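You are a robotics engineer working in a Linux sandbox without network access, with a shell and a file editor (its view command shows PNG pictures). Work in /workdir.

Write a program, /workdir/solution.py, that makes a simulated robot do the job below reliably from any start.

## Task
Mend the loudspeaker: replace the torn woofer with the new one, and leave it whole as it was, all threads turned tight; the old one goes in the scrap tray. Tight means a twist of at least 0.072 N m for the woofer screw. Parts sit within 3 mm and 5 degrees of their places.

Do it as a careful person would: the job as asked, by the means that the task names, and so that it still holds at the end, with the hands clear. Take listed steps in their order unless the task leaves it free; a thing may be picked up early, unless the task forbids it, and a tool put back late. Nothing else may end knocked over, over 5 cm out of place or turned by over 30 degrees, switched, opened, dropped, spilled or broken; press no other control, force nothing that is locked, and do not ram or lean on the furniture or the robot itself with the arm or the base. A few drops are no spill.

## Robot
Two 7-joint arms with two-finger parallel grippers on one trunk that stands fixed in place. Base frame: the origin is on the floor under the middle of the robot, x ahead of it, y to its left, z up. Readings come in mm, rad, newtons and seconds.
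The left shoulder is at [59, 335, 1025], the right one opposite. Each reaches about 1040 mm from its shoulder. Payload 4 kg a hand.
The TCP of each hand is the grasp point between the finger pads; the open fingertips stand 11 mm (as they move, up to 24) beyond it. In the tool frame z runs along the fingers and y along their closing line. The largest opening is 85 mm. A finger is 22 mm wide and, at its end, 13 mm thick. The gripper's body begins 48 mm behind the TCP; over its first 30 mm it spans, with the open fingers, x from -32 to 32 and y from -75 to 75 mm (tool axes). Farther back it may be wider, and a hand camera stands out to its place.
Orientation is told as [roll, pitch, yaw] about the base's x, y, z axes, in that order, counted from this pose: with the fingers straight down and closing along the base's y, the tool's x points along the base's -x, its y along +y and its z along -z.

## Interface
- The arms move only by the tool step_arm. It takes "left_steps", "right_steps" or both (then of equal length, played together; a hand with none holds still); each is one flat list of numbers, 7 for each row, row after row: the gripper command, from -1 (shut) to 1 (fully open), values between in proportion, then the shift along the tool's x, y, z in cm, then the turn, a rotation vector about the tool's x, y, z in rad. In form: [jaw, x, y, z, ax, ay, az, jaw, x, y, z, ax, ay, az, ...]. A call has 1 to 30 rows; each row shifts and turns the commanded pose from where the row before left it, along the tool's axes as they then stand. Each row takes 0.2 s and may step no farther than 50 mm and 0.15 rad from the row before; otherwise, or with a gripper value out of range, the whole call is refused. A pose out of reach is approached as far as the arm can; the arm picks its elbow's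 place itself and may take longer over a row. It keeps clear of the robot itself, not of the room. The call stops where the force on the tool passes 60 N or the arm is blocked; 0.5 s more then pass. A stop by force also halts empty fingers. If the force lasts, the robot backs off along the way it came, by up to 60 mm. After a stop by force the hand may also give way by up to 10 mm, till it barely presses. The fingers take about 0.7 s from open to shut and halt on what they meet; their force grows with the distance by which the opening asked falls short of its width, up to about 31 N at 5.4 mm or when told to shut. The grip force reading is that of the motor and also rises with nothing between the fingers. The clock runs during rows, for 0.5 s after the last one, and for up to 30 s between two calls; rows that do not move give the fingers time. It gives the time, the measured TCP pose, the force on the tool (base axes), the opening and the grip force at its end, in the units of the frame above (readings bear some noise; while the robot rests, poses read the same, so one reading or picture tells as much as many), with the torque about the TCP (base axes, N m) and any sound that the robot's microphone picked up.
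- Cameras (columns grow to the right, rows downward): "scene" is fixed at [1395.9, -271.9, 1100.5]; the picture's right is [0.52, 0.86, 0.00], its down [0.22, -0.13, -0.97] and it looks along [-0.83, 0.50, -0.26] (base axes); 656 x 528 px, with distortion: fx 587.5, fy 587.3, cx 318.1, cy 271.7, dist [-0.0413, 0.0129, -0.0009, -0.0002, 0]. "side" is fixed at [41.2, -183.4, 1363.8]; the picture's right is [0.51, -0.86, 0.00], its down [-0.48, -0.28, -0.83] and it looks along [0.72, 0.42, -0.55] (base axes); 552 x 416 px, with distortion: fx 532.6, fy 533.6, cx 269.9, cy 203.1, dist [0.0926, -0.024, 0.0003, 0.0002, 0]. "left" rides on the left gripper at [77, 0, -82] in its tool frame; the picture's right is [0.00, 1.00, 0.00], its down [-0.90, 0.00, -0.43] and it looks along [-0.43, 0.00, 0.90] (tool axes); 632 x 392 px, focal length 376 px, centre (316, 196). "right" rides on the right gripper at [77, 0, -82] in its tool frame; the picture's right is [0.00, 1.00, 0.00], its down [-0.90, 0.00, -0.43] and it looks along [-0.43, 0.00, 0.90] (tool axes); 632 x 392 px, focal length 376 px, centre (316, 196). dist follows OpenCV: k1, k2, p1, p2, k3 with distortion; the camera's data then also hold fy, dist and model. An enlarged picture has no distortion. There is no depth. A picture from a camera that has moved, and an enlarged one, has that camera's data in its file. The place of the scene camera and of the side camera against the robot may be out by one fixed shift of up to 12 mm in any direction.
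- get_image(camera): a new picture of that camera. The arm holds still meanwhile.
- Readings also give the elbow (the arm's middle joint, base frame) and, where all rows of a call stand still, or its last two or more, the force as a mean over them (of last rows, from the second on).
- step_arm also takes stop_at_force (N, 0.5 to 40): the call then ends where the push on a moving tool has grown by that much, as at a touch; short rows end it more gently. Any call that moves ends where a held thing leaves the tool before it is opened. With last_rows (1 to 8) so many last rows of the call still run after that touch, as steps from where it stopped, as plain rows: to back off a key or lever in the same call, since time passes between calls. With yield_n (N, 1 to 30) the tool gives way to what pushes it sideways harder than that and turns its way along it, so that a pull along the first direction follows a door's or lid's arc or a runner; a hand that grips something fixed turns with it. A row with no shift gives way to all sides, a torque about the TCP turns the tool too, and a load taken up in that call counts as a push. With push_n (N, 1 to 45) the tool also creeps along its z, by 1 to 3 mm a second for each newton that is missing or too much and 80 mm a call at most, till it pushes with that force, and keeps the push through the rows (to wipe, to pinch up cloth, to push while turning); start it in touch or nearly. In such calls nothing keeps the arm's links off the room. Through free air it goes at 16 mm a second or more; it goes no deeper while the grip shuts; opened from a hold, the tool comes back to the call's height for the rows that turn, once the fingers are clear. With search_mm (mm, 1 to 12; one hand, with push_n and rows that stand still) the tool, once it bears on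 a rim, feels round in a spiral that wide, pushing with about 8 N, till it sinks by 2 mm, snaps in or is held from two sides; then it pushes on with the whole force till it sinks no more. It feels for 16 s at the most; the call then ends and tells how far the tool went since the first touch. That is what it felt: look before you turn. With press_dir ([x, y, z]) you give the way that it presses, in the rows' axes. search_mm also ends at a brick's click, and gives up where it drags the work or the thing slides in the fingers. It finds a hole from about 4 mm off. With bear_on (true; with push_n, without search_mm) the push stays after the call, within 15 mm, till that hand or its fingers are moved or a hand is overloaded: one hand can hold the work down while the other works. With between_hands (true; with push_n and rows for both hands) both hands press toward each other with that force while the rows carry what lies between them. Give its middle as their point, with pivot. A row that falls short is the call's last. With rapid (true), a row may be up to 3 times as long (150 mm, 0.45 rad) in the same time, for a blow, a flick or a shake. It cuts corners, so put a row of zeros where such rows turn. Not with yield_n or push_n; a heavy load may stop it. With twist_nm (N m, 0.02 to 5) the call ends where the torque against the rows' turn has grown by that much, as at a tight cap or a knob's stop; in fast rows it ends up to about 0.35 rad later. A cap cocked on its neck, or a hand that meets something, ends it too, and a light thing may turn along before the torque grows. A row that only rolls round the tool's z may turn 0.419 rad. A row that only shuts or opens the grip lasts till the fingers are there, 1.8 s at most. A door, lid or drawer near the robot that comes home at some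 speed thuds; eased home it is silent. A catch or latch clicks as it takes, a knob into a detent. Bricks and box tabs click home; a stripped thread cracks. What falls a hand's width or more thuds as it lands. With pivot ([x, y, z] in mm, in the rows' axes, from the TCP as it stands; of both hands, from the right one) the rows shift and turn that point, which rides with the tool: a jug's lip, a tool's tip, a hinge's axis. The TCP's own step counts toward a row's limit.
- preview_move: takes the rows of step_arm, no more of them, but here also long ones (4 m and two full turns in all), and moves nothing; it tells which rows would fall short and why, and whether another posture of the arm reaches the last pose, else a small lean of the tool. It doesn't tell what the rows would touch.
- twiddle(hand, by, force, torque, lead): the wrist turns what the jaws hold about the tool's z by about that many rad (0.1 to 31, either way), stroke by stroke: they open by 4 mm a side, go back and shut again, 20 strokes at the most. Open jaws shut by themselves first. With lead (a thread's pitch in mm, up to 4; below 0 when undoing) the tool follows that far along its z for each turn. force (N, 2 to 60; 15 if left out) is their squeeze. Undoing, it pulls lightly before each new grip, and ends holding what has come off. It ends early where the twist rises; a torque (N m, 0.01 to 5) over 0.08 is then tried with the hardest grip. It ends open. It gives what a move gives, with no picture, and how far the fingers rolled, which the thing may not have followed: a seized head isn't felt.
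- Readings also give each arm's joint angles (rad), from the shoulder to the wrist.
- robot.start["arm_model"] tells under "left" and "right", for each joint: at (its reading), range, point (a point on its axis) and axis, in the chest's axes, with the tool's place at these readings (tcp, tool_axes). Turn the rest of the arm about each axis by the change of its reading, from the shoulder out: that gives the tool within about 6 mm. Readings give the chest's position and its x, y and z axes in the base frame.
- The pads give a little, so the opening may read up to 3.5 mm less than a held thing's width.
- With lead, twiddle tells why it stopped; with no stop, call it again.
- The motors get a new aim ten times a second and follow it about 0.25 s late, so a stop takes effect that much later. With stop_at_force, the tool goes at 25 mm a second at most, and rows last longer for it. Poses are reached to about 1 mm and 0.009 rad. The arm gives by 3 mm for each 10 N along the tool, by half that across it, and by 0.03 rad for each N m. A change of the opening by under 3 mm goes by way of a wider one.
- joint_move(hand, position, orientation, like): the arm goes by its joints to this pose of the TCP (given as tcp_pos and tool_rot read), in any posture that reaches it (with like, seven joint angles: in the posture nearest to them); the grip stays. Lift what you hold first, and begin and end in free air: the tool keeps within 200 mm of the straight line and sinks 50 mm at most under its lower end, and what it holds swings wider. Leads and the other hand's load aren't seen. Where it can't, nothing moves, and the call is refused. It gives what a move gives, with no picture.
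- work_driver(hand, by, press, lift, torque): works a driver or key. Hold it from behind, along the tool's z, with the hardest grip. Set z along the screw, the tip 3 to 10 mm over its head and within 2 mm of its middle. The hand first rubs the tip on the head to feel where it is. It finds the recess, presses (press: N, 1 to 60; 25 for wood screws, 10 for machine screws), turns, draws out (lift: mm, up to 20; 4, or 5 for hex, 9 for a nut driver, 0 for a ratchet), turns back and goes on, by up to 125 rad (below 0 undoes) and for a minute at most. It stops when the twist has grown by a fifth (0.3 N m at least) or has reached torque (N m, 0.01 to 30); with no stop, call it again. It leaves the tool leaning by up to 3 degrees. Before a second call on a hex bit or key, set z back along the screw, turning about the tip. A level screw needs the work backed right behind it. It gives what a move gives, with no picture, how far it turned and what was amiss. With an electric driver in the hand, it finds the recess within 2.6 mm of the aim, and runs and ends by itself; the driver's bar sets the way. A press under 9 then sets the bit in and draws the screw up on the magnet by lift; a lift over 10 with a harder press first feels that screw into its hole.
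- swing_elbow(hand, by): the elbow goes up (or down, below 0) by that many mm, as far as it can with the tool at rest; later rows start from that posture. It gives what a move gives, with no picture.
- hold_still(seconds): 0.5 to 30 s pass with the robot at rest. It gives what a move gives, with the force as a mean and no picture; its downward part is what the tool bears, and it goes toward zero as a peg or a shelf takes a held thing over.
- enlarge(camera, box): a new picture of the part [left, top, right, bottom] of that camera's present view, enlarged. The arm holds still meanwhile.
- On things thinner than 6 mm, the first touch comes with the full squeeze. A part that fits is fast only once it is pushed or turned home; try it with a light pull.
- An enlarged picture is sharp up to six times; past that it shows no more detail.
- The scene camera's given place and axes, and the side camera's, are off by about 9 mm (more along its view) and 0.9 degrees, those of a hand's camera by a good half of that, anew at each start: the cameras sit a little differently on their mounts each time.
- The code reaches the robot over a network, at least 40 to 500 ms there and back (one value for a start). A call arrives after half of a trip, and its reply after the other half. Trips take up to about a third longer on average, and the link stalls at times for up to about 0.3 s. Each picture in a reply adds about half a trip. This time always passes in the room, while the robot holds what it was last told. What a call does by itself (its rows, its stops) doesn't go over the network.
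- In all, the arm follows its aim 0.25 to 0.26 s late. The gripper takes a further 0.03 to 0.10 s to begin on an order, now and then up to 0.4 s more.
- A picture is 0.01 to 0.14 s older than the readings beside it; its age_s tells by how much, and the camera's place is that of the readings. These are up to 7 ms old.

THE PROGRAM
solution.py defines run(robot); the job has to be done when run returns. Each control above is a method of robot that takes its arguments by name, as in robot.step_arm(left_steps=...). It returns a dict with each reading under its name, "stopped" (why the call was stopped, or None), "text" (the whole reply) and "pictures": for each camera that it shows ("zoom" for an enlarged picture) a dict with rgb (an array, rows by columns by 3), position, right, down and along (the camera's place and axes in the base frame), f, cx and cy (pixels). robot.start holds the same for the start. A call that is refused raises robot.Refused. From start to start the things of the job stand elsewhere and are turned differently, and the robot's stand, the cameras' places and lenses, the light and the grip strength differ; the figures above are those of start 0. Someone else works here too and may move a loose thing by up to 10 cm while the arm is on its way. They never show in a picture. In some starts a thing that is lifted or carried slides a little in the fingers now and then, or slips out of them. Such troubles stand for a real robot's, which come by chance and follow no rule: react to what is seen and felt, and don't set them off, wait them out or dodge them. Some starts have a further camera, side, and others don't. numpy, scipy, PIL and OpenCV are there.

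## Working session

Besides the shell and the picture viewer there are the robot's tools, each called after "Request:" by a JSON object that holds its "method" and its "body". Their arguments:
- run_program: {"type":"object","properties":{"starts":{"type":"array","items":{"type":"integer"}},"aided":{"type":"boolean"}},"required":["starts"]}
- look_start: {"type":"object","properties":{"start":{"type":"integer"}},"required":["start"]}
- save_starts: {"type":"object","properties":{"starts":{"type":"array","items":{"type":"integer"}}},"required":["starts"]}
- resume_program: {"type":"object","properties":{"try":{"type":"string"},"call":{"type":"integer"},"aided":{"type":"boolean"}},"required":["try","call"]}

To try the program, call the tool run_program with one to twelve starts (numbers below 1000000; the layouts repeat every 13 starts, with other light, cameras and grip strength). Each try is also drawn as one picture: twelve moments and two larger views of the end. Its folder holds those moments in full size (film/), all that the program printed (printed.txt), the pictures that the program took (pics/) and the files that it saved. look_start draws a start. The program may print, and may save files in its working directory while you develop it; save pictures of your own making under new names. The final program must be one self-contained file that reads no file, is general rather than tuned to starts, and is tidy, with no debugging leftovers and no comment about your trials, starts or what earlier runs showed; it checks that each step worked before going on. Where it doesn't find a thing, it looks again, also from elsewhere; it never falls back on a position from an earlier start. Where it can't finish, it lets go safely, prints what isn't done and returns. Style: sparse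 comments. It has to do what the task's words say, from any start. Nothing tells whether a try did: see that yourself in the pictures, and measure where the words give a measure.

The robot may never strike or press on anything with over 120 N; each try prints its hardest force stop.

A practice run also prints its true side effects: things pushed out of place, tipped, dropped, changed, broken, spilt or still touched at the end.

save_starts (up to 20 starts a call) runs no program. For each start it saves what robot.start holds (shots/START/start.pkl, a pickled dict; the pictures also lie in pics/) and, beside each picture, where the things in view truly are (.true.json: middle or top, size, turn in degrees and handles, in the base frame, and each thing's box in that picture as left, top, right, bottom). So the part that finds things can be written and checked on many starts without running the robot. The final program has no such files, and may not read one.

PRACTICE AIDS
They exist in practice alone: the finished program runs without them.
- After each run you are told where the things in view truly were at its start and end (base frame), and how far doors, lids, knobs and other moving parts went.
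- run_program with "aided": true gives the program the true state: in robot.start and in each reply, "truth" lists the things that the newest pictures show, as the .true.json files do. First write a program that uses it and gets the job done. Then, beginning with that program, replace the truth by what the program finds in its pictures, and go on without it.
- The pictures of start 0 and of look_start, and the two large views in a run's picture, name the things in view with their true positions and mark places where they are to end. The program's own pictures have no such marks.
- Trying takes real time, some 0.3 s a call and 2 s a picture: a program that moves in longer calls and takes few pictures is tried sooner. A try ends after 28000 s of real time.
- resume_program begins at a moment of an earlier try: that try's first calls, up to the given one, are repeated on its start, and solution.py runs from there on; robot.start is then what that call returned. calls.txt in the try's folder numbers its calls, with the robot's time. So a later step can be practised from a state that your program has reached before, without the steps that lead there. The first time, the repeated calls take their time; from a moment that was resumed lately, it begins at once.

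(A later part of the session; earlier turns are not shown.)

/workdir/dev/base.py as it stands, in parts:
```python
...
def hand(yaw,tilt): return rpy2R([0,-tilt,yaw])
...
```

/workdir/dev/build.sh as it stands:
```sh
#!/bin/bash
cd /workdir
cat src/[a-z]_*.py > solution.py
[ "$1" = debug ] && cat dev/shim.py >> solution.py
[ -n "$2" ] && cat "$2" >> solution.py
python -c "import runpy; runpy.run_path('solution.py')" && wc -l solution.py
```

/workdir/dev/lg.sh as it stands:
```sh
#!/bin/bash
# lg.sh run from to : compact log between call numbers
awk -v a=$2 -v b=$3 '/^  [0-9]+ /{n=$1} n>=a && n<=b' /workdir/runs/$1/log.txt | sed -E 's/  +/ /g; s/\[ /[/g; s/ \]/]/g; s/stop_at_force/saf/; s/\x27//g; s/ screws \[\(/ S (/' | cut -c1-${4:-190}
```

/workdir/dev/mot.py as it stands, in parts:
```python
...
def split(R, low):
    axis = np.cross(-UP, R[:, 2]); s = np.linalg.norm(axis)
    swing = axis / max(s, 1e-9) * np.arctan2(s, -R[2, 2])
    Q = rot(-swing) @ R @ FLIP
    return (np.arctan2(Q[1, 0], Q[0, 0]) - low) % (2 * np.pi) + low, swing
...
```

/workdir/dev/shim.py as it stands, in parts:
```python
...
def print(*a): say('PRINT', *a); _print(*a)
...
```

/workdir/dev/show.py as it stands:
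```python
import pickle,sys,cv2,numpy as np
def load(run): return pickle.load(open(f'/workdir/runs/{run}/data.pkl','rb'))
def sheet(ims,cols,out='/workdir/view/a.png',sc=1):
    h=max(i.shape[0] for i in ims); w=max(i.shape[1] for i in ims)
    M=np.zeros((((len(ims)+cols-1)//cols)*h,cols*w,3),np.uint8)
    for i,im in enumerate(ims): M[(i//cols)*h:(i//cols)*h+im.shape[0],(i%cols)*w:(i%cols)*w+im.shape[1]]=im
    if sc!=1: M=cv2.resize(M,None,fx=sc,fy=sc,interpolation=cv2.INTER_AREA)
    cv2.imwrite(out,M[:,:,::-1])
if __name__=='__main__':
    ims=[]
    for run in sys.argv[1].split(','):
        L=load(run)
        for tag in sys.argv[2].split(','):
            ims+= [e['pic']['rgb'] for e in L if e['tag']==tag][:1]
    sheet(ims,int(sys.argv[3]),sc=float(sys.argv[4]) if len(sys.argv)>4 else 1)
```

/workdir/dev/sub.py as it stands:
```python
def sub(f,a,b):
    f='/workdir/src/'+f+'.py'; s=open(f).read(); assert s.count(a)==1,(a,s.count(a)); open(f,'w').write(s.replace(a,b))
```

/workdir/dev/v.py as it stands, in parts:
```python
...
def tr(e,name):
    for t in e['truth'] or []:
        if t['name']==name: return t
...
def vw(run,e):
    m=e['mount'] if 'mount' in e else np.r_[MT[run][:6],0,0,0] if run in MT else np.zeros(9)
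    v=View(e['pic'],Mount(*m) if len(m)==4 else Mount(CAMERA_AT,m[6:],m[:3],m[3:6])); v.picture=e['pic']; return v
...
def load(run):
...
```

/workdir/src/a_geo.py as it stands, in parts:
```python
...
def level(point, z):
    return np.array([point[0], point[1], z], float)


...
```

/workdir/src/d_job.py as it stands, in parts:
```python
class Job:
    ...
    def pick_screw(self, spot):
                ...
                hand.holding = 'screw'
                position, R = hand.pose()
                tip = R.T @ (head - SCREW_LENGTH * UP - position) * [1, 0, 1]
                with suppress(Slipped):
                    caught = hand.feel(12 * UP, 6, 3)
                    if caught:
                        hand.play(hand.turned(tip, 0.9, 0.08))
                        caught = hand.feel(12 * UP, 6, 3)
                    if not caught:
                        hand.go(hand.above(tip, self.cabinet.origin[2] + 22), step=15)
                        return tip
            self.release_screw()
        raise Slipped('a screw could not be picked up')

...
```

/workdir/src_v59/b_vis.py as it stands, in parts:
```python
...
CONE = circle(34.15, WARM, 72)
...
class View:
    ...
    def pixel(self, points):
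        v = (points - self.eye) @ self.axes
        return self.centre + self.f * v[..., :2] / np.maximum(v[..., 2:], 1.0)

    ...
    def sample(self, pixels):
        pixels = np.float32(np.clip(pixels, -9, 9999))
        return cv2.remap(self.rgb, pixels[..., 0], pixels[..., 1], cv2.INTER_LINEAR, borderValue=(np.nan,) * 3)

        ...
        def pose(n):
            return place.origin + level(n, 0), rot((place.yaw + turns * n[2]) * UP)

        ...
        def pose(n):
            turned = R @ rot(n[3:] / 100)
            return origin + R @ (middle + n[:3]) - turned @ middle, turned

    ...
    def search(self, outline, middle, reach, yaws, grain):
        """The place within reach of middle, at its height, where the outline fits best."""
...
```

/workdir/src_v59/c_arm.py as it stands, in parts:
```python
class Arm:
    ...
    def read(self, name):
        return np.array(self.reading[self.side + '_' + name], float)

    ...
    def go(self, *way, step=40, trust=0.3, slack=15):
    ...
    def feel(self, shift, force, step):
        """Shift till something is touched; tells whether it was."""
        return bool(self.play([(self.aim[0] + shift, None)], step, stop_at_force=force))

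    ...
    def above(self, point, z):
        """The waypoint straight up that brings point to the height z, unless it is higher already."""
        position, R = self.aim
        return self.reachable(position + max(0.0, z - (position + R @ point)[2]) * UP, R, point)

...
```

```bash
cd /workdir; dev/lg.sh 060_start342 128 141 260 | grep -v "settle CABINET"; python - <<'E'
exec(open('/workdir/dev/v.py').read())
L=load('060_start342'); ims=[]
for e in L:
    if e['n'] in (131,132,133,134,135,136,146,150,156,160) and e['kind']=='enlarge':
        print(e['n'],e['tag']); ims.append(cv2.resize(np.array(e['pic']['rgb']),(400,400)))
cv2.imwrite('/workdir/view/a.png',np.hstack(ims[:4])[...,::-1])
E
```

```text
 128 get_image park_screw/pick_screw/find_cabinet
# cabinet [626.58 1.41 869.65] 350.48 sup 0.84 err [-0.16 -0.08 -0.35] -9.0 S ([-39.8, -38.5, 2.4], 0), ([-56.9, 136.1, 8.4], 0), ([38.3, -38.6, 2.4], 0), ([54.8, 135.5, 8.4], 0)]
 129 233 park_screw/pick_screw l 7 [656.2 -43.6 911.8] F [0.2 -0.2 0.2] Tz 0.03 w 23.7 j 0.96 2.34 
 130 enlarge park_screw/pick_screw/see_heads
# settle SCREW_HEAD [659.07 -43.33 879.65] 0.0 sup 1.00
# head [0.47 0.18] true (array([-0.6 , 0.51, 0.35]), 0, 81.0)
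 131 235 park_screw/pick_screw l 2 [656. -44.7 907.6] F [0.6 0.2 0.5] Tz 0.03 w 23.7 j 0.97 2.34 
 132 236 park_screw/pick_screw l 2 [658.8 -42.5 909.4] F [0.1 -0.7 0.3] Tz -0.01 w 23.7 j 0.97 2.35 
# put miss [0.56 0.65 1.7]
 133 238 park_screw/pick_screw l 4 {saf: 3} [659.3 -42.8 902.9] F [0.6 0. -0.1] Tz 0.01 w 23.7 j 0.98 2.35 
 134 239 park_screw/pick_screw l 2 [659.3 -43.1 899.6] F [-0.8 0.5 0.2] Tz 0.05 w 23.7 j 0.97 2.35 
 135 240 park_screw/pick_screw l 2 [659.2 -42. 900.1] F [0.1 1. 0.6] Tz 0.0 w 23.7 j 0.97 2.34 
 136 241 park_screw/pick_screw l 2 [657.8 -43.5 897.] F [0.1 0.9 -0.6] Tz 0.01 w 23.7 j 0.98 2.34 
# put miss [-0.43 -0.2 -0.7]
 137 243 park_screw/pick_screw l 4 [658.1 -43.2 897.4] F [1.1 1. 1.9] Tz -0.01 w 8.8 j 0.98 2.34 
 138 245 park_screw/pick_screw l 5 {saf: 6} [657.9 -43.3 897.4] F [-0.3 -0.6 -0.2] Tz -0.01 w 8.8 j 0.98 2.34 !! [TOUCH]
 139 248 park_screw/pick_screw l 13 [657.2 -44.7 897.4] F [-1.4 2.4 1.9] Tz -0.04 w 9.2 j 0.46 1.58 
 140 249 park_screw/pick_screw l 5 {saf: 6} [657.3 -45.9 900.5] F [0.1 -0.7 2.9] Tz 0.01 w 9.2 j 0.45 1.58 !! [TOUCH]
 141 251 park_screw/pick_screw/release_screw l 4 [657.7 -45.1 897.6] F [-0.2 -0.6 -1.1] Tz 0.01 w 23.6 j 0.46 1.58 
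146 park_screw/pick_screw/see_heads
150 park_screw/pick_screw/see_heads
156 park_screw/recover_screw/take_stray_screw/see_heads
160 park_screw/recover_screw/take_stray_screw/see_heads
```

View /workdir/view/a.png

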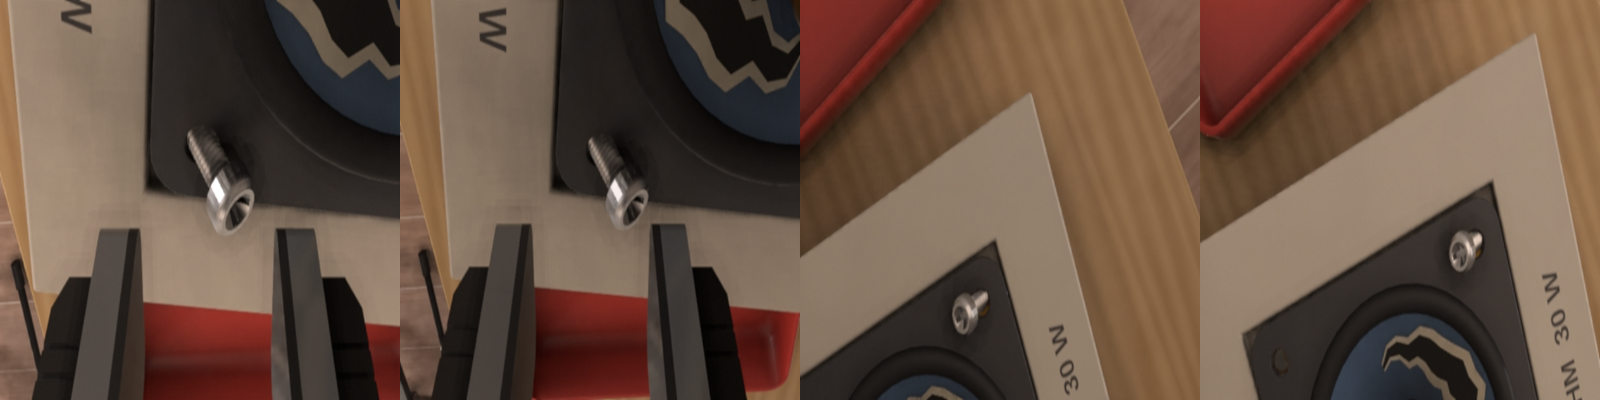

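```bash
cd /workdir; for f in runs/0[3-6]*/log.txt; do if grep -q "pick_screw l .*'stop_at_force': 6}.*TOUCH" $f; then echo $f; grep -B1 -A3 "pick_screw l .*'stop_at_force': 6}.*TOUCH" $f | grep -v "^#" | sed -E 's/  +/ /g; s/\x27//g; s/stop_at_force/saf/; s/ j .*!!/ !!/; s/ j .*//' | cut -c1-150; fi; done | head -90; grep -h "pick_screw l .*'stop_at_force': 6}" runs/0[3-6]*/log.txt | wc -l
```

```text
runs/037_start120/log.txt
 152 247 park_screw/pick_screw l 4 [642.6 63.2 898.2] F [-0.8 2. 0.7] Tz 0.0 w 9.0
 153 248 park_screw/pick_screw l 5 {saf: 6} [642.7 63.2 898.7] F [-0.4 0.2 0.2] Tz -0.03 w 9.0 !! [TOUCH]
 154 252 park_screw/pick_screw l 13 [642.9 62.5 898.3] F [ 0.5 0.8 -1.3] Tz -0.01 w 9.0
 155 254 park_screw/pick_screw l 5 {saf: 6} [643.1 61.9 910.3] F [0.6 0.2 0.7] Tz -0.01 w 9.0
 156 255 park_screw/pick_screw l 3 [643.1 62.1 925.4] F [-0.4 -0.9 -0.1] Tz -0.04 w 9.0
runs/038_start1/log.txt
 103 166 park_screw/pick_screw l 4 [593.7 91.2 899.7] F [-1.2 0.9 2.9] Tz 0.0 w 8.9
 104 167 park_screw/pick_screw l 5 {saf: 6} [596.3 90. 906.9] F [-0.9 -0.2 8.9] Tz -0.04 w 8.9 !! [TOUCH]
 105 170 park_screw/pick_screw l 13 [597. 88.7 906.9] F [-0.4 -0.5 8.1] Tz -0.01 w 8.9
 106 172 park_screw/pick_screw l 5 {saf: 6} [595.5 91.3 912.3] F [-1.3 0.3 0.2] Tz -0.01 w 8.9
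 107 173 park_screw/pick_screw l 2 [594. 90.6 921.4] F [-0.2 -0.3 0.2] Tz -0.01 w 8.9
runs/038_start10/log.txt
 129 240 park_screw/pick_screw l 4 [685.6 -46.3 897.6] F [0.5 0.5 0.8] Tz -0.02 w 8.8
 130 242 park_screw/pick_screw l 5 {saf: 6} [685.6 -46.3 897.6] F [-0.4 0.6 0.8] Tz 0.02 w 8.8 !! [TOUCH]
 131 246 park_screw/pick_screw l 13 [685.9 -46.7 897.4] F [ 3.7 -4.1 0. ] Tz 0.01 w 8.8
 132 248 park_screw/pick_screw l 5 {saf: 6} [683.6 -45. 909.1] F [ 0.6 -0.2 0.9] Tz 0.04 w 8.8
 133 249 park_screw/pick_screw l 3 [683. -43.9 916.9] F [-0.2 0.3 0.5] Tz 0.0 w 8.8 !! [left hand out of reach, approached as far as the arm can: row 
runs/038_start2/log.txt
 124 207 park_screw/pick_screw l 4 [665.2 62.7 898.1] F [-1.1 1.3 -0.1] Tz 0.02 w 8.8
 125 208 park_screw/pick_screw l 5 {saf: 6} [665.2 62.8 897.6] F [-0.3 0.6 -0.4] Tz -0.01 w 8.8 !! [TOUCH]
 126 212 park_screw/pick_screw l 13 [666.1 61.7 898.5] F [ 0.3 0.9 -0.3] Tz 0.0 w 8.8
 127 213 park_screw/pick_screw l 5 {saf: 6} [666.2 61.1 911.3] F [ 0. -0.5 0.1] Tz -0.01 w 8.8
 128 215 park_screw/pick_screw l 3 [665.7 62. 927.4] F [ 0.2 -0.7 -0.2] Tz -0.03 w 8.8
runs/038_start3/log.txt
 147 226 park_screw/pick_screw l 4 [718.7 63. 897.7] F [-0.2 -3.2 -1.2] Tz -0.01 w 8.8
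 148 228 park_screw/pick_screw l 5 {saf: 6} [719.3 64.3 900. ] F [0.8 1.1 3.3] Tz 0.02 w 8.8 !! [TOUCH]
 149 231 park_screw/pick_screw l 13 [719.6 63.2 900. ] F [ 1.7 -1.8 1.7] Tz -0.02 w 8.8
 150 232 park_screw/pick_screw l 5 {saf: 6} [718.8 62.9 909. ] F [-0.1 -0.6 -0.3] Tz 0.03 w 8.8
 151 234 park_screw/pick_screw l 2 [719.2 62.8 923.4] F [-0.9 0.3 -0.7] Tz 0.01 w 8.8
runs/039_start10/log.txt
 139 249 park_screw/pick_screw l 4 [685.4 -46.2 898.1] F [-0.3 1.8 0.9] Tz -0.01 w 9.0
 140 250 park_screw/pick_screw l 5 {saf: 6} [685.4 -46.2 898.1] F [-0.6 1. -0.7] Tz 0.01 w 9.0 !! [TOUCH]
 141 254 park_screw/pick_screw l 13 [685.9 -47. 898. ] F [ 3.7 -0.6 0.4] Tz -0.03 w 9.0
 142 256 park_screw/pick_screw l 5 {saf: 6} [683.8 -45.8 909.4] F [ 0.1 -0.6 -0.9] Tz -0.01 w 9.0
 143 257 park_screw/pick_screw l 3 [682.7 -44.9 926.1] F [-0.3 -1.1 0. ] Tz 0.01 w 9.0
runs/039_start12/log.txt
 133 240 park_screw/pick_screw l 4 [676.7 143.6 897.6] F [0.5 0.3 0.2] Tz -0.01 w 8.8
 134 241 park_screw/pick_screw l 5 {saf: 6} [676.5 143.4 898.2] F [ 0.3 -0.5 -0.1] Tz -0.07 w 8.8 !! [TOUCH]
 135 245 park_screw/pick_screw l 13 [676.6 142.8 898.8] F [ 3.1 -1.4 0.1] Tz 0.02 w 8.8
 136 247 park_screw/pick_screw l 5 {saf: 6} [676. 143.1 910.2] F [ 0.5 -0.1 -0.3] Tz -0.02 w 8.8
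 137 248 park_screw/pick_screw l 3 [675.6 143.2 925.9] F [-0.1 0.8 0.4] Tz 0.0 w 8.8
runs/040_start203/log.txt
 122 208 park_screw/pick_screw l 4 [671.5 69.3 898. ] F [ 0.5 -0.8 0. ] Tz -0.07 w 9.3
 123 209 park_screw/pick_screw l 5 {saf: 6} [671.5 69.3 897.7] F [ 0.4 -0.1 0.5] Tz 0.03 w 9.3 !! [TOUCH]
 124 212 park_screw/pick_screw l 13 [671.6 67.8 897.7] F [ 2. -2.6 -0.8] Tz -0.01 w 8.8
 125 213 park_screw/pick_screw l 5 {saf: 6} [671.5 68.2 897.5] F [0.3 0. 1.1] Tz -0.03 w 8.8 !! [TOUCH]
 126 215 park_screw/pick_screw/release_screw l 4 [672. 69.1 897.5] F [ 0.1 -0.1 0. ] Tz 0.02 w 24.3
 127 216 park_screw/pick_screw/release_screw l 3 [671.3 68.4 911.6] F [ 0.8 -0.1 0.6] Tz 0.02 w 24.3
 128 220 park_screw/pick_screw/find_cabinet l 13 [ 610.1 73.3 1030.1] F [-0.9 0.3 -0.2] Tz -0.01 w 24.3
runs/040_start206/log.txt
 141 229 park_screw/pick_screw l 4 [691.7 -28.3 897.3] F [ 1.9 -0.3 0.3] Tz -0.02 w 8.5
 142 231 park_screw/pick_screw l 5 {saf: 6} [691.5 -28.1 897.3] F [-0.2 0.4 0.6] Tz 0.01 w 8.5 !! [TOUCH]
 143 234 park_screw/pick_screw l 13 [691.8 -28.9 897.2] F [ 0.6 -0.1 2.2] Tz 0.02 w 8.5
 144 236 park_screw/pick_screw l 5 {saf: 6} [690.2 -28.7 909.9] F [-0.5 0.1 -0.2] Tz -0.01 w 8.5
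 145 237 park_screw/pick_screw l 3 [689.4 -27.6 925.7] F [ 0.2 0.3 -0.4] Tz 0.0 w 8.5
runs/043_start207/log.txt
 135 222 park_screw/pick_screw l 4 [676.2 143.3 898. ] F [0.9 0.3 0.1] Tz -0.04 w 9.2
 136 224 park_screw/pick_screw l 5 {saf: 6} [676.2 143.3 897.9] F [0.3 0. 0.3] Tz 0.0 w 9.2 !! [TOUCH]
 137 227 park_screw/pick_screw l 13 [676.9 142.2 897.7] F [ 0.7 1.1 -0.1] Tz -0.02 w 8.9
 138 228 park_screw/pick_screw l 5 {saf: 6} [676.9 142.2 897.7] F [0.5 1. 0.4] Tz -0.01 w 8.9 !! [TOUCH]
 139 230 park_screw/pick_screw/release_screw l 4 [676.9 142.2 897.7] F [1. 0.3 0.4] Tz 0.02 w 23.8
 140 231 park_screw/pick_screw/release_screw l 3 [676.9 142.2 912.5] F [-0.5 0.5 0.2] Tz 0.01 w 23.8
 141 234 park_screw/pick_screw/find_cabinet l 12 [ 623. 218.3 1029.7] F [ 0.2 0.9 -0.6] Tz 0.04 w 23.8
--
 148 242 park_screw/pick_screw l 4 [676.3 143.1 898.1] F [ 0.4 0.5 -0.5] Tz -0.03 w 9.2
 149 243 park_screw/pick_screw l 5 {saf: 6} [676.3 143. 898.8] F [ 0. -1.1 -0.2] Tz 0.0 w 9.2 !! [TOUCH]
 150 246 park_screw/pick_screw l 13 [677. 142.3 898.4] F [ 0.2 -0.1 0. ] Tz 0.04 w 9.2
 151 248 park_screw/pick_screw l 5 {saf: 6} [677. 142.7 910.8] F [0.3 0.4 0.2] Tz 0.0 w 9.2
 152 249 park_screw/pick_screw l 3 [676.8 143. 925.7] F [-0.6 0.5 -0.4] Tz 0.04 w 9.2
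runs/043_start211/log.txt
 102 190 park_screw/pick_screw l 4 [643.2 141.1 897.8] F [0.9 0.7 0.7] Tz -0.07 w 8.6
 103 191 park_screw/pick_screw l 5 {saf: 6} [643.2 141.1 897.7] F [ 0.8 0.2 -0.6] Tz -0.02 w 8.6 !! [TOUCH]
 104 195 park_screw/pick_screw l 13 [643. 140.6 897.5] F [ 2.3 -0.6 0.7] Tz -0.04 w 9.2
 105 196 park_screw/pick_screw l 5 {saf: 6} [643. 140.6 897.3] F [ 0.4 -0.9 0. ] Tz -0.01 w 9.2 !! [TOUCH]
 106 198 park_screw/pick_screw/release_screw l 4 [643. 140.8 897.5] F [ 0.3 -0.1 0.8] Tz 0.03 w 23.2
 107 199 park_screw/pick_screw/release_screw l 3 [642.6 140.9 912.1] F [-0.9 0.2 0. ] Tz 0.02 w 23.2
 108 203 park_screw/pick_screw/find_cabinet l 12 [ 658.6 138.4 1030.9] F [-0.2 -0.3 -0.7] Tz 0.0 w 23.2
--
 115 211 park_screw/pick_screw l 4 [642. 141. 898.4] F [ 1. 0.2 -0.5] Tz 0.02 w 9.1
 116 213 park_screw/pick_screw l 5 {saf: 6} [642. 141. 898.4] F [-0.4 -0.2 0.8] Tz 0.0 w 9.1 !! [TOUCH]
 117 216 park_screw/pick_screw l 13 [643.2 140.6 899. ] F [ 0.1 0. -0.2] Tz -0.02 w 9.2
 118 218 park_screw/pick_screw l 5 {saf: 6} [643.3 140.5 911.9] F [ 0.6 0.7 -0.3] Tz 0.01 w 9.2
 119 219 park_screw/pick_screw l 3 [643.9 141.3 927.8] F [ 0. -0.4 0.1] Tz 0.0 w 9.2
runs/044_start214/log.txt
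 115 189 park_screw/pick_screw l 4 [676.1 78.8 898.2] F [-2. -1.2 0.4] Tz -0.08 w 8.7
 116 190 park_screw/pick_screw l 5 {saf: 6} [676.1 78.8 897.6] F [ 0.5 -2.3 -0.3] Tz -0.02 w 8.7 !! [TOUCH]
 117 194 park_screw/pick_screw l 13 [677.1 77.1 897.5] F [ 1.7 -3.3 0. ] Tz 0.01 w 8.7
 118 195 park_screw/pick_screw l 5 {saf: 6} [676.8 77.5 897.6] F [ 1. -2.5 0.1] Tz 0.03 w 8.7 !! [TOUCH]
 119 197 park_screw/pick_screw/release_screw l 4 [676.7 78.8 897.9] F [ 0.2 0.3 -0.6] Tz 0.0 w 24.0
1173
```

```bash
cd /workdir; python - <<'E'
exec(open('/workdir/dev/sub.py').read())
sub('d_job','''                    if not caught:
                        hand.go(hand.above(tip, self.cabinet''','''                    if not caught or hand.pose()[0][2] > position[2] + 2:
                        hand.go(hand.above(tip, self.cabinet''')
E
for s in 343 345 348 350; do echo == $s; sed -n '/#DROP/,$p' runs/060_start$s/log.txt | grep -v "search\|settle\|put miss\|get_image\|# cabinet" | sed -E 's/  +/ /g; s/\x27//g; s/stop_at_force/saf/; s/scrap_old_woofer\/?//; s/bring_to_tray\/?//; s/ F \[.*!!/ !!/; s/ F \[.*//' | cut -c1-170 | grep "!!\|^#\|PRINT\|tip_up\|lay_in\|scan" | head -24; done
```

```text
== 343
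#DROP woofer row 1
 186 281 lay_in_tray l 8 [759.4 -63.9 906. ] !! [heard: thud]
 189 286 find_woofer/scan l 7 [ 673.2 -14.6 1018.9]
 191 291 find_woofer/scan l 7 [ 679.7 -150.1 1023.7]
 193 298 find_woofer/tip_upright l 27 [ 734.9 -117.3 1019.6] !! [left hand out of reach, approached as far as the arm can: row 9 (row 9: joint 4 at its end (1 is at the s
 194 300 find_woofer/tip_upright l 14 [ 744.7 -110.4 1002.2] !! [left hand out of reach, approached as far as the arm can: row 2 (row 2: joint 4 at its end (1 is at the s
PRINT scrapped
== 345
#DROP woofer row 8
 189 316 lay_in_tray/carry l 15 [806.5 83.6 976.4] !! [heard: thud]
 192 321 find_woofer/scan l 7 [ 711.3 116.8 1020.8]
 197 329 lift_woofer l 6 {saf: 4} [768.7 128.3 837.2] !! [TOUCH]
 201 335 lift_woofer l 6 {saf: 4} [767.5 127.4 837.7] !! [TOUCH]
 205 342 lift_woofer l 6 {saf: 4} [766.5 129.5 836.2] !! [TOUCH]
 209 348 lift_woofer l 6 {saf: 4} [766.5 128.2 837.4] !! [TOUCH]
 213 354 lift_woofer l 6 {saf: 4} [768. 129.2 836.6] !! [TOUCH]
 217 361 lift_woofer l 6 {saf: 4} [768.2 128.3 836.8] !! [TOUCH]
PRINT scrapped
== 348
#DROP woofer row 2
 182 359 lay_in_tray l 9 [809. -14.5 886. ] !! [heard: thud]
 185 365 find_woofer/scan l 7 [ 716.3 28.7 1021.8]
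#MOVED torn woofer [829.0, -59.0, 779.0] [1. 0. 2.] -89.0 tilt 0 since 191
 195 388 lay_in_tray/carry l 7 [808.4 -13.6 970.4]
 196 390 lay_in_tray l 5 [810.5 -14.2 890.3]
 198 394 lay_in_tray l 14 {saf: 4} [810.2 -14.7 828.3]
 199 397 lay_in_tray l 8 {saf: 3} [810. -14.8 814.3]
 200 399 lay_in_tray l 4 [810.6 -15.1 816.6]
 201 401 lay_in_tray l 4 [810.1 -14.5 859.2]
PRINT scrapped
== 350
#DROP woofer row 6
 198 344 lay_in_tray/carry l 13 [785.5 139.6 975.1] !! [heard: thud]
 201 350 find_woofer/scan l 6 [ 687.4 162.9 1020.7]
 203 357 find_woofer/scan l 7 [ 692.3 37.2 1021.6]
 205 365 find_woofer/scan l 24 [ 537.1 77.5 1102.6]
 207 374 find_woofer/scan l 25 [ 814. 146.4 1021. ]
 209 380 find_woofer/scan l 8 [ 681.3 277. 1020.5]
 211 386 find_woofer/scan l 11 [ 822.4 8. 1023.5]
 213 392 find_woofer/scan l 9 [ 587.6 11.1 1023.1]
PRINT scrapped
```

```bash
cd /workdir; dev/lg.sh 060_start345 193 198 200 | grep -v "search"; python - <<'E'
exec(open('/workdir/dev/v.py').read())
ims=[]
for run,ns in (('060_start345',(195,)),('060_start350',(202,))):
  for e in load(run):
    if e['n'] in ns:
        t=tr(e,'torn woofer'); v=vw(run,e); print(e['n'],e['tag'],t and (t['centre'],t['tilt']),e['table'])
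        for z in (51,55):
            p=v.search(CONE,level(t['centre'],e['table']+z),62,[0],2.5); 
            red,_,blue=v.sample(v.pixel(p.origin+0.8*CONE[None,:,:3])).T
            print(z,p.origin,p.support,np.mean(blue>1.15*red))
        ims.append(np.array(e['pic']['rgb']))
cv2.imwrite('/workdir/view/a.png',np.hstack(ims)[...,::-1])
E
```

```text
 193 get_image scrap_old_woofer/bring_to_tray/find_woofer/scan
 194 326 scrap_old_woofer/bring_to_tray/lift_woofer l 9 [764.6 129. 847.5] F [0. -0.1 0.] Tz 0.0 w 33.9 j 1.27 0.04 
 195 get_image scrap_old_woofer/bring_to_tray/lift_woofer
# settle CONE [777.72 126.14 791.09] 0.0 sup 0.38
# settle CONE [777.19 126.08 794.59] 0.0 sup 0.76
 196 327 scrap_old_woofer/bring_to_tray/lift_woofer l 2 [768.2 128.6 837.7] F [0.6 0.6 0.1] Tz 0.01 w 33.9 j 1.26 0.04 
 197 329 scrap_old_woofer/bring_to_tray/lift_woofer l 6 {saf: 4} [768.7 128.3 837.2] F [0.1 -0.4 1.] Tz 0.0 w 33.9 j 1.26 0.04 !! [TOUCH]
 198 332 scrap_old_woofer/bring_to_tray/lift_woofer l 10 [767.1 130.1 906.7] F [-0.3 -0.1 -0.5] Tz -0.01 w 33.9 j 1.20 0.04 
195 scrap_old_woofer/bring_to_tray/lift_woofer ([777.0, 126.0, 777.0], 0) 740.0861475325312
51 [777.73 126.13 791.09] 0.375 0.5138888888888888
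55 [777.21 126.07 795.09] 0.7777777777777778 0.5416666666666666
202 scrap_old_woofer/bring_to_tray/find_woofer/scan ([866.0, 131.0, 777.0], 161) 739.923362265759
51 [836.41 121.1  790.92] 0.1111111111111111 0.0
55 [833.19 121.82 794.92] 0.09722222222222222 0.0
```

View /workdir/view/a.png

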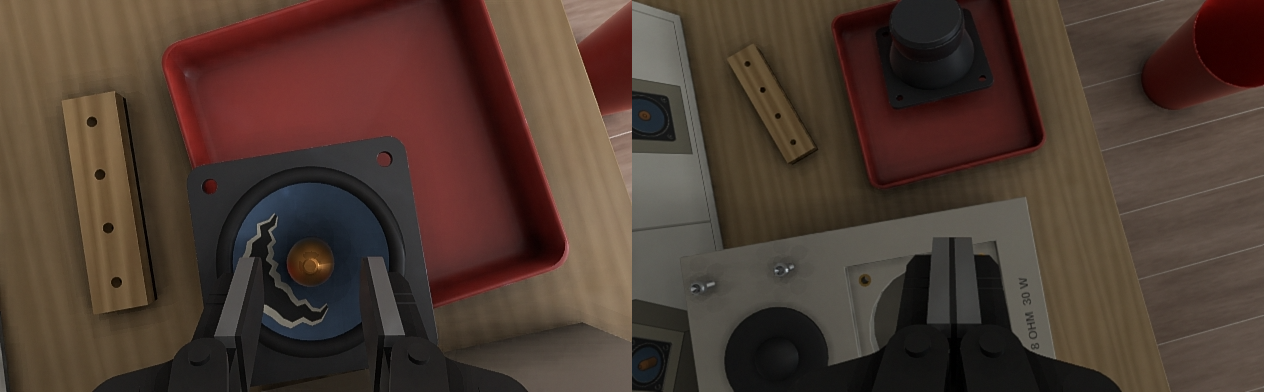

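```bash
cd /workdir; cat > dev/z5.py <<'E'
import re,glob,collections
runs=[f for f in sorted(glob.glob('/workdir/runs/0[2-6]*/log.txt')) if '#DROP' not in open(f).read() and '#PLAN' not in open(f).read()]
full=[f for f in runs if 'PRINT' in open(f).read()]
print(len(runs),len(full))
for f in runs:
    T=[l for l in open(f).read().split('\n') if re.match(r'  \d+ \d+ ',l)]
    for i,l in enumerate(T):
        if 'left the tool' in l or 'thud' in l:
            w=float(re.search(r' w (\S+)',T[i-1])[1])
            if w>30 or w<12: print(f.split('/')[-2],w,re.sub(r' F \[.*!!','',re.sub(r'\s+',' ',l))[:130],'|',re.findall(r'PRINT (.{0,50})',open(f).read())[-1:])
E
python dev/z5.py
```

```text
173 162
025_start29 0.0  200 372 fit_new_woofer/carry l 15 [487.8 6.9 877.1] ['stopped in row 1 (left hand): the held thing left the tool; the commanded p | ['not done: the hand lost what it held']
026_start47 42.0  315 511 set_way l 16 [ 340.9 0.5 1087.6] ['heard: thud', 'stopped in row 16 (left hand): the held thing left the tool; the comman | ['not done: the hand lost what it held']
026_start54 8.4  264 400 insert_screw/pick_screw l 5 {'stop_at_force': 6} [665.5 -15.2 910.9] ['stopped in row 5 (left hand): the held thing left  | ['not done: the hand lost what it held']
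026_start58 42.0  309 596 take_driver l 16 [ 343.9 18.2 1087.9] ['heard: thud, thud, thud, thud', 'stopped in row 16 (left hand): the held thing le | ['not done: the hand lost what it held']
030_start0 8.8  201 517 tighten l 12 {'twist_nm': 0.11} [707.4 105.9 898.7] ['stopped in row 6 (left hand): the held thing left the tool; the com | ['not done: the hand lost what it held']
030_start68 8.7  186 500 tighten l 12 {'twist_nm': 0.11} [720.2 62.8 898.9] ['stopped in row 9 (left hand): the held thing left the tool; the comm | ['not done: the hand lost what it held']
030_start71 8.7  168 458 tighten l 12 {'twist_nm': 0.11} [676.9 -0.5 898.7] ['stopped in row 10 (left hand): the held thing left the tool; the com | ['not done: the hand lost what it held']
030_start75 8.8  240 708 tighten r 12 {'twist_nm': 0.11} [684.4 -48.1 898.8] ['stopped in row 2 (right hand): the held thing left the tool; the co | ['not done: the hand lost what it held']
034_start103 9.2  115 221 park_screw/carry_screw/find_cabinet l 12 [ 624.3 216.9 1029.9] ['heard: thud, thud', 'stopped in row 12 (left hand): the  | ['stopped: the screw slipped out of the hand. Not do']
042_start202 46.7  92 194 let_go/set_down l 4 [365.2 126. 939. ] ['heard: thud, click'] | ['stopped the driver is not in the hand as it should']
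049_start143 42.1  355 658 dock_driver l 30 [ 480.2 152.8 1105.5] ['heard: thud', 'stopped in row 25 (left hand): the held thing left the tool; the  | ['stopped: the electric driver is nowhere to be seen']
057_start162 10.5  207 332 fit_new_woofer/lift_woofer l 6 [435.6 23.7 833.7] ['stopped in row 3 (left hand): the held thing left the tool; the comma | ['done: the new woofer is in, its screws are tight a']
059_start172 8.9  188 286 scrap_old_woofer/lift_woofer l 6 [670.9 104.1 914.7] ['stopped in row 3 (left hand): the held thing left the tool; the co | ['done: the new woofer is in, its screws are tight a']
```

```bash
cd /workdir; rm -rf src_v61; cp -r src src_v61; dev/build.sh debug; awk 'length>120' src/*.py
```

```text
1374 solution.py
```

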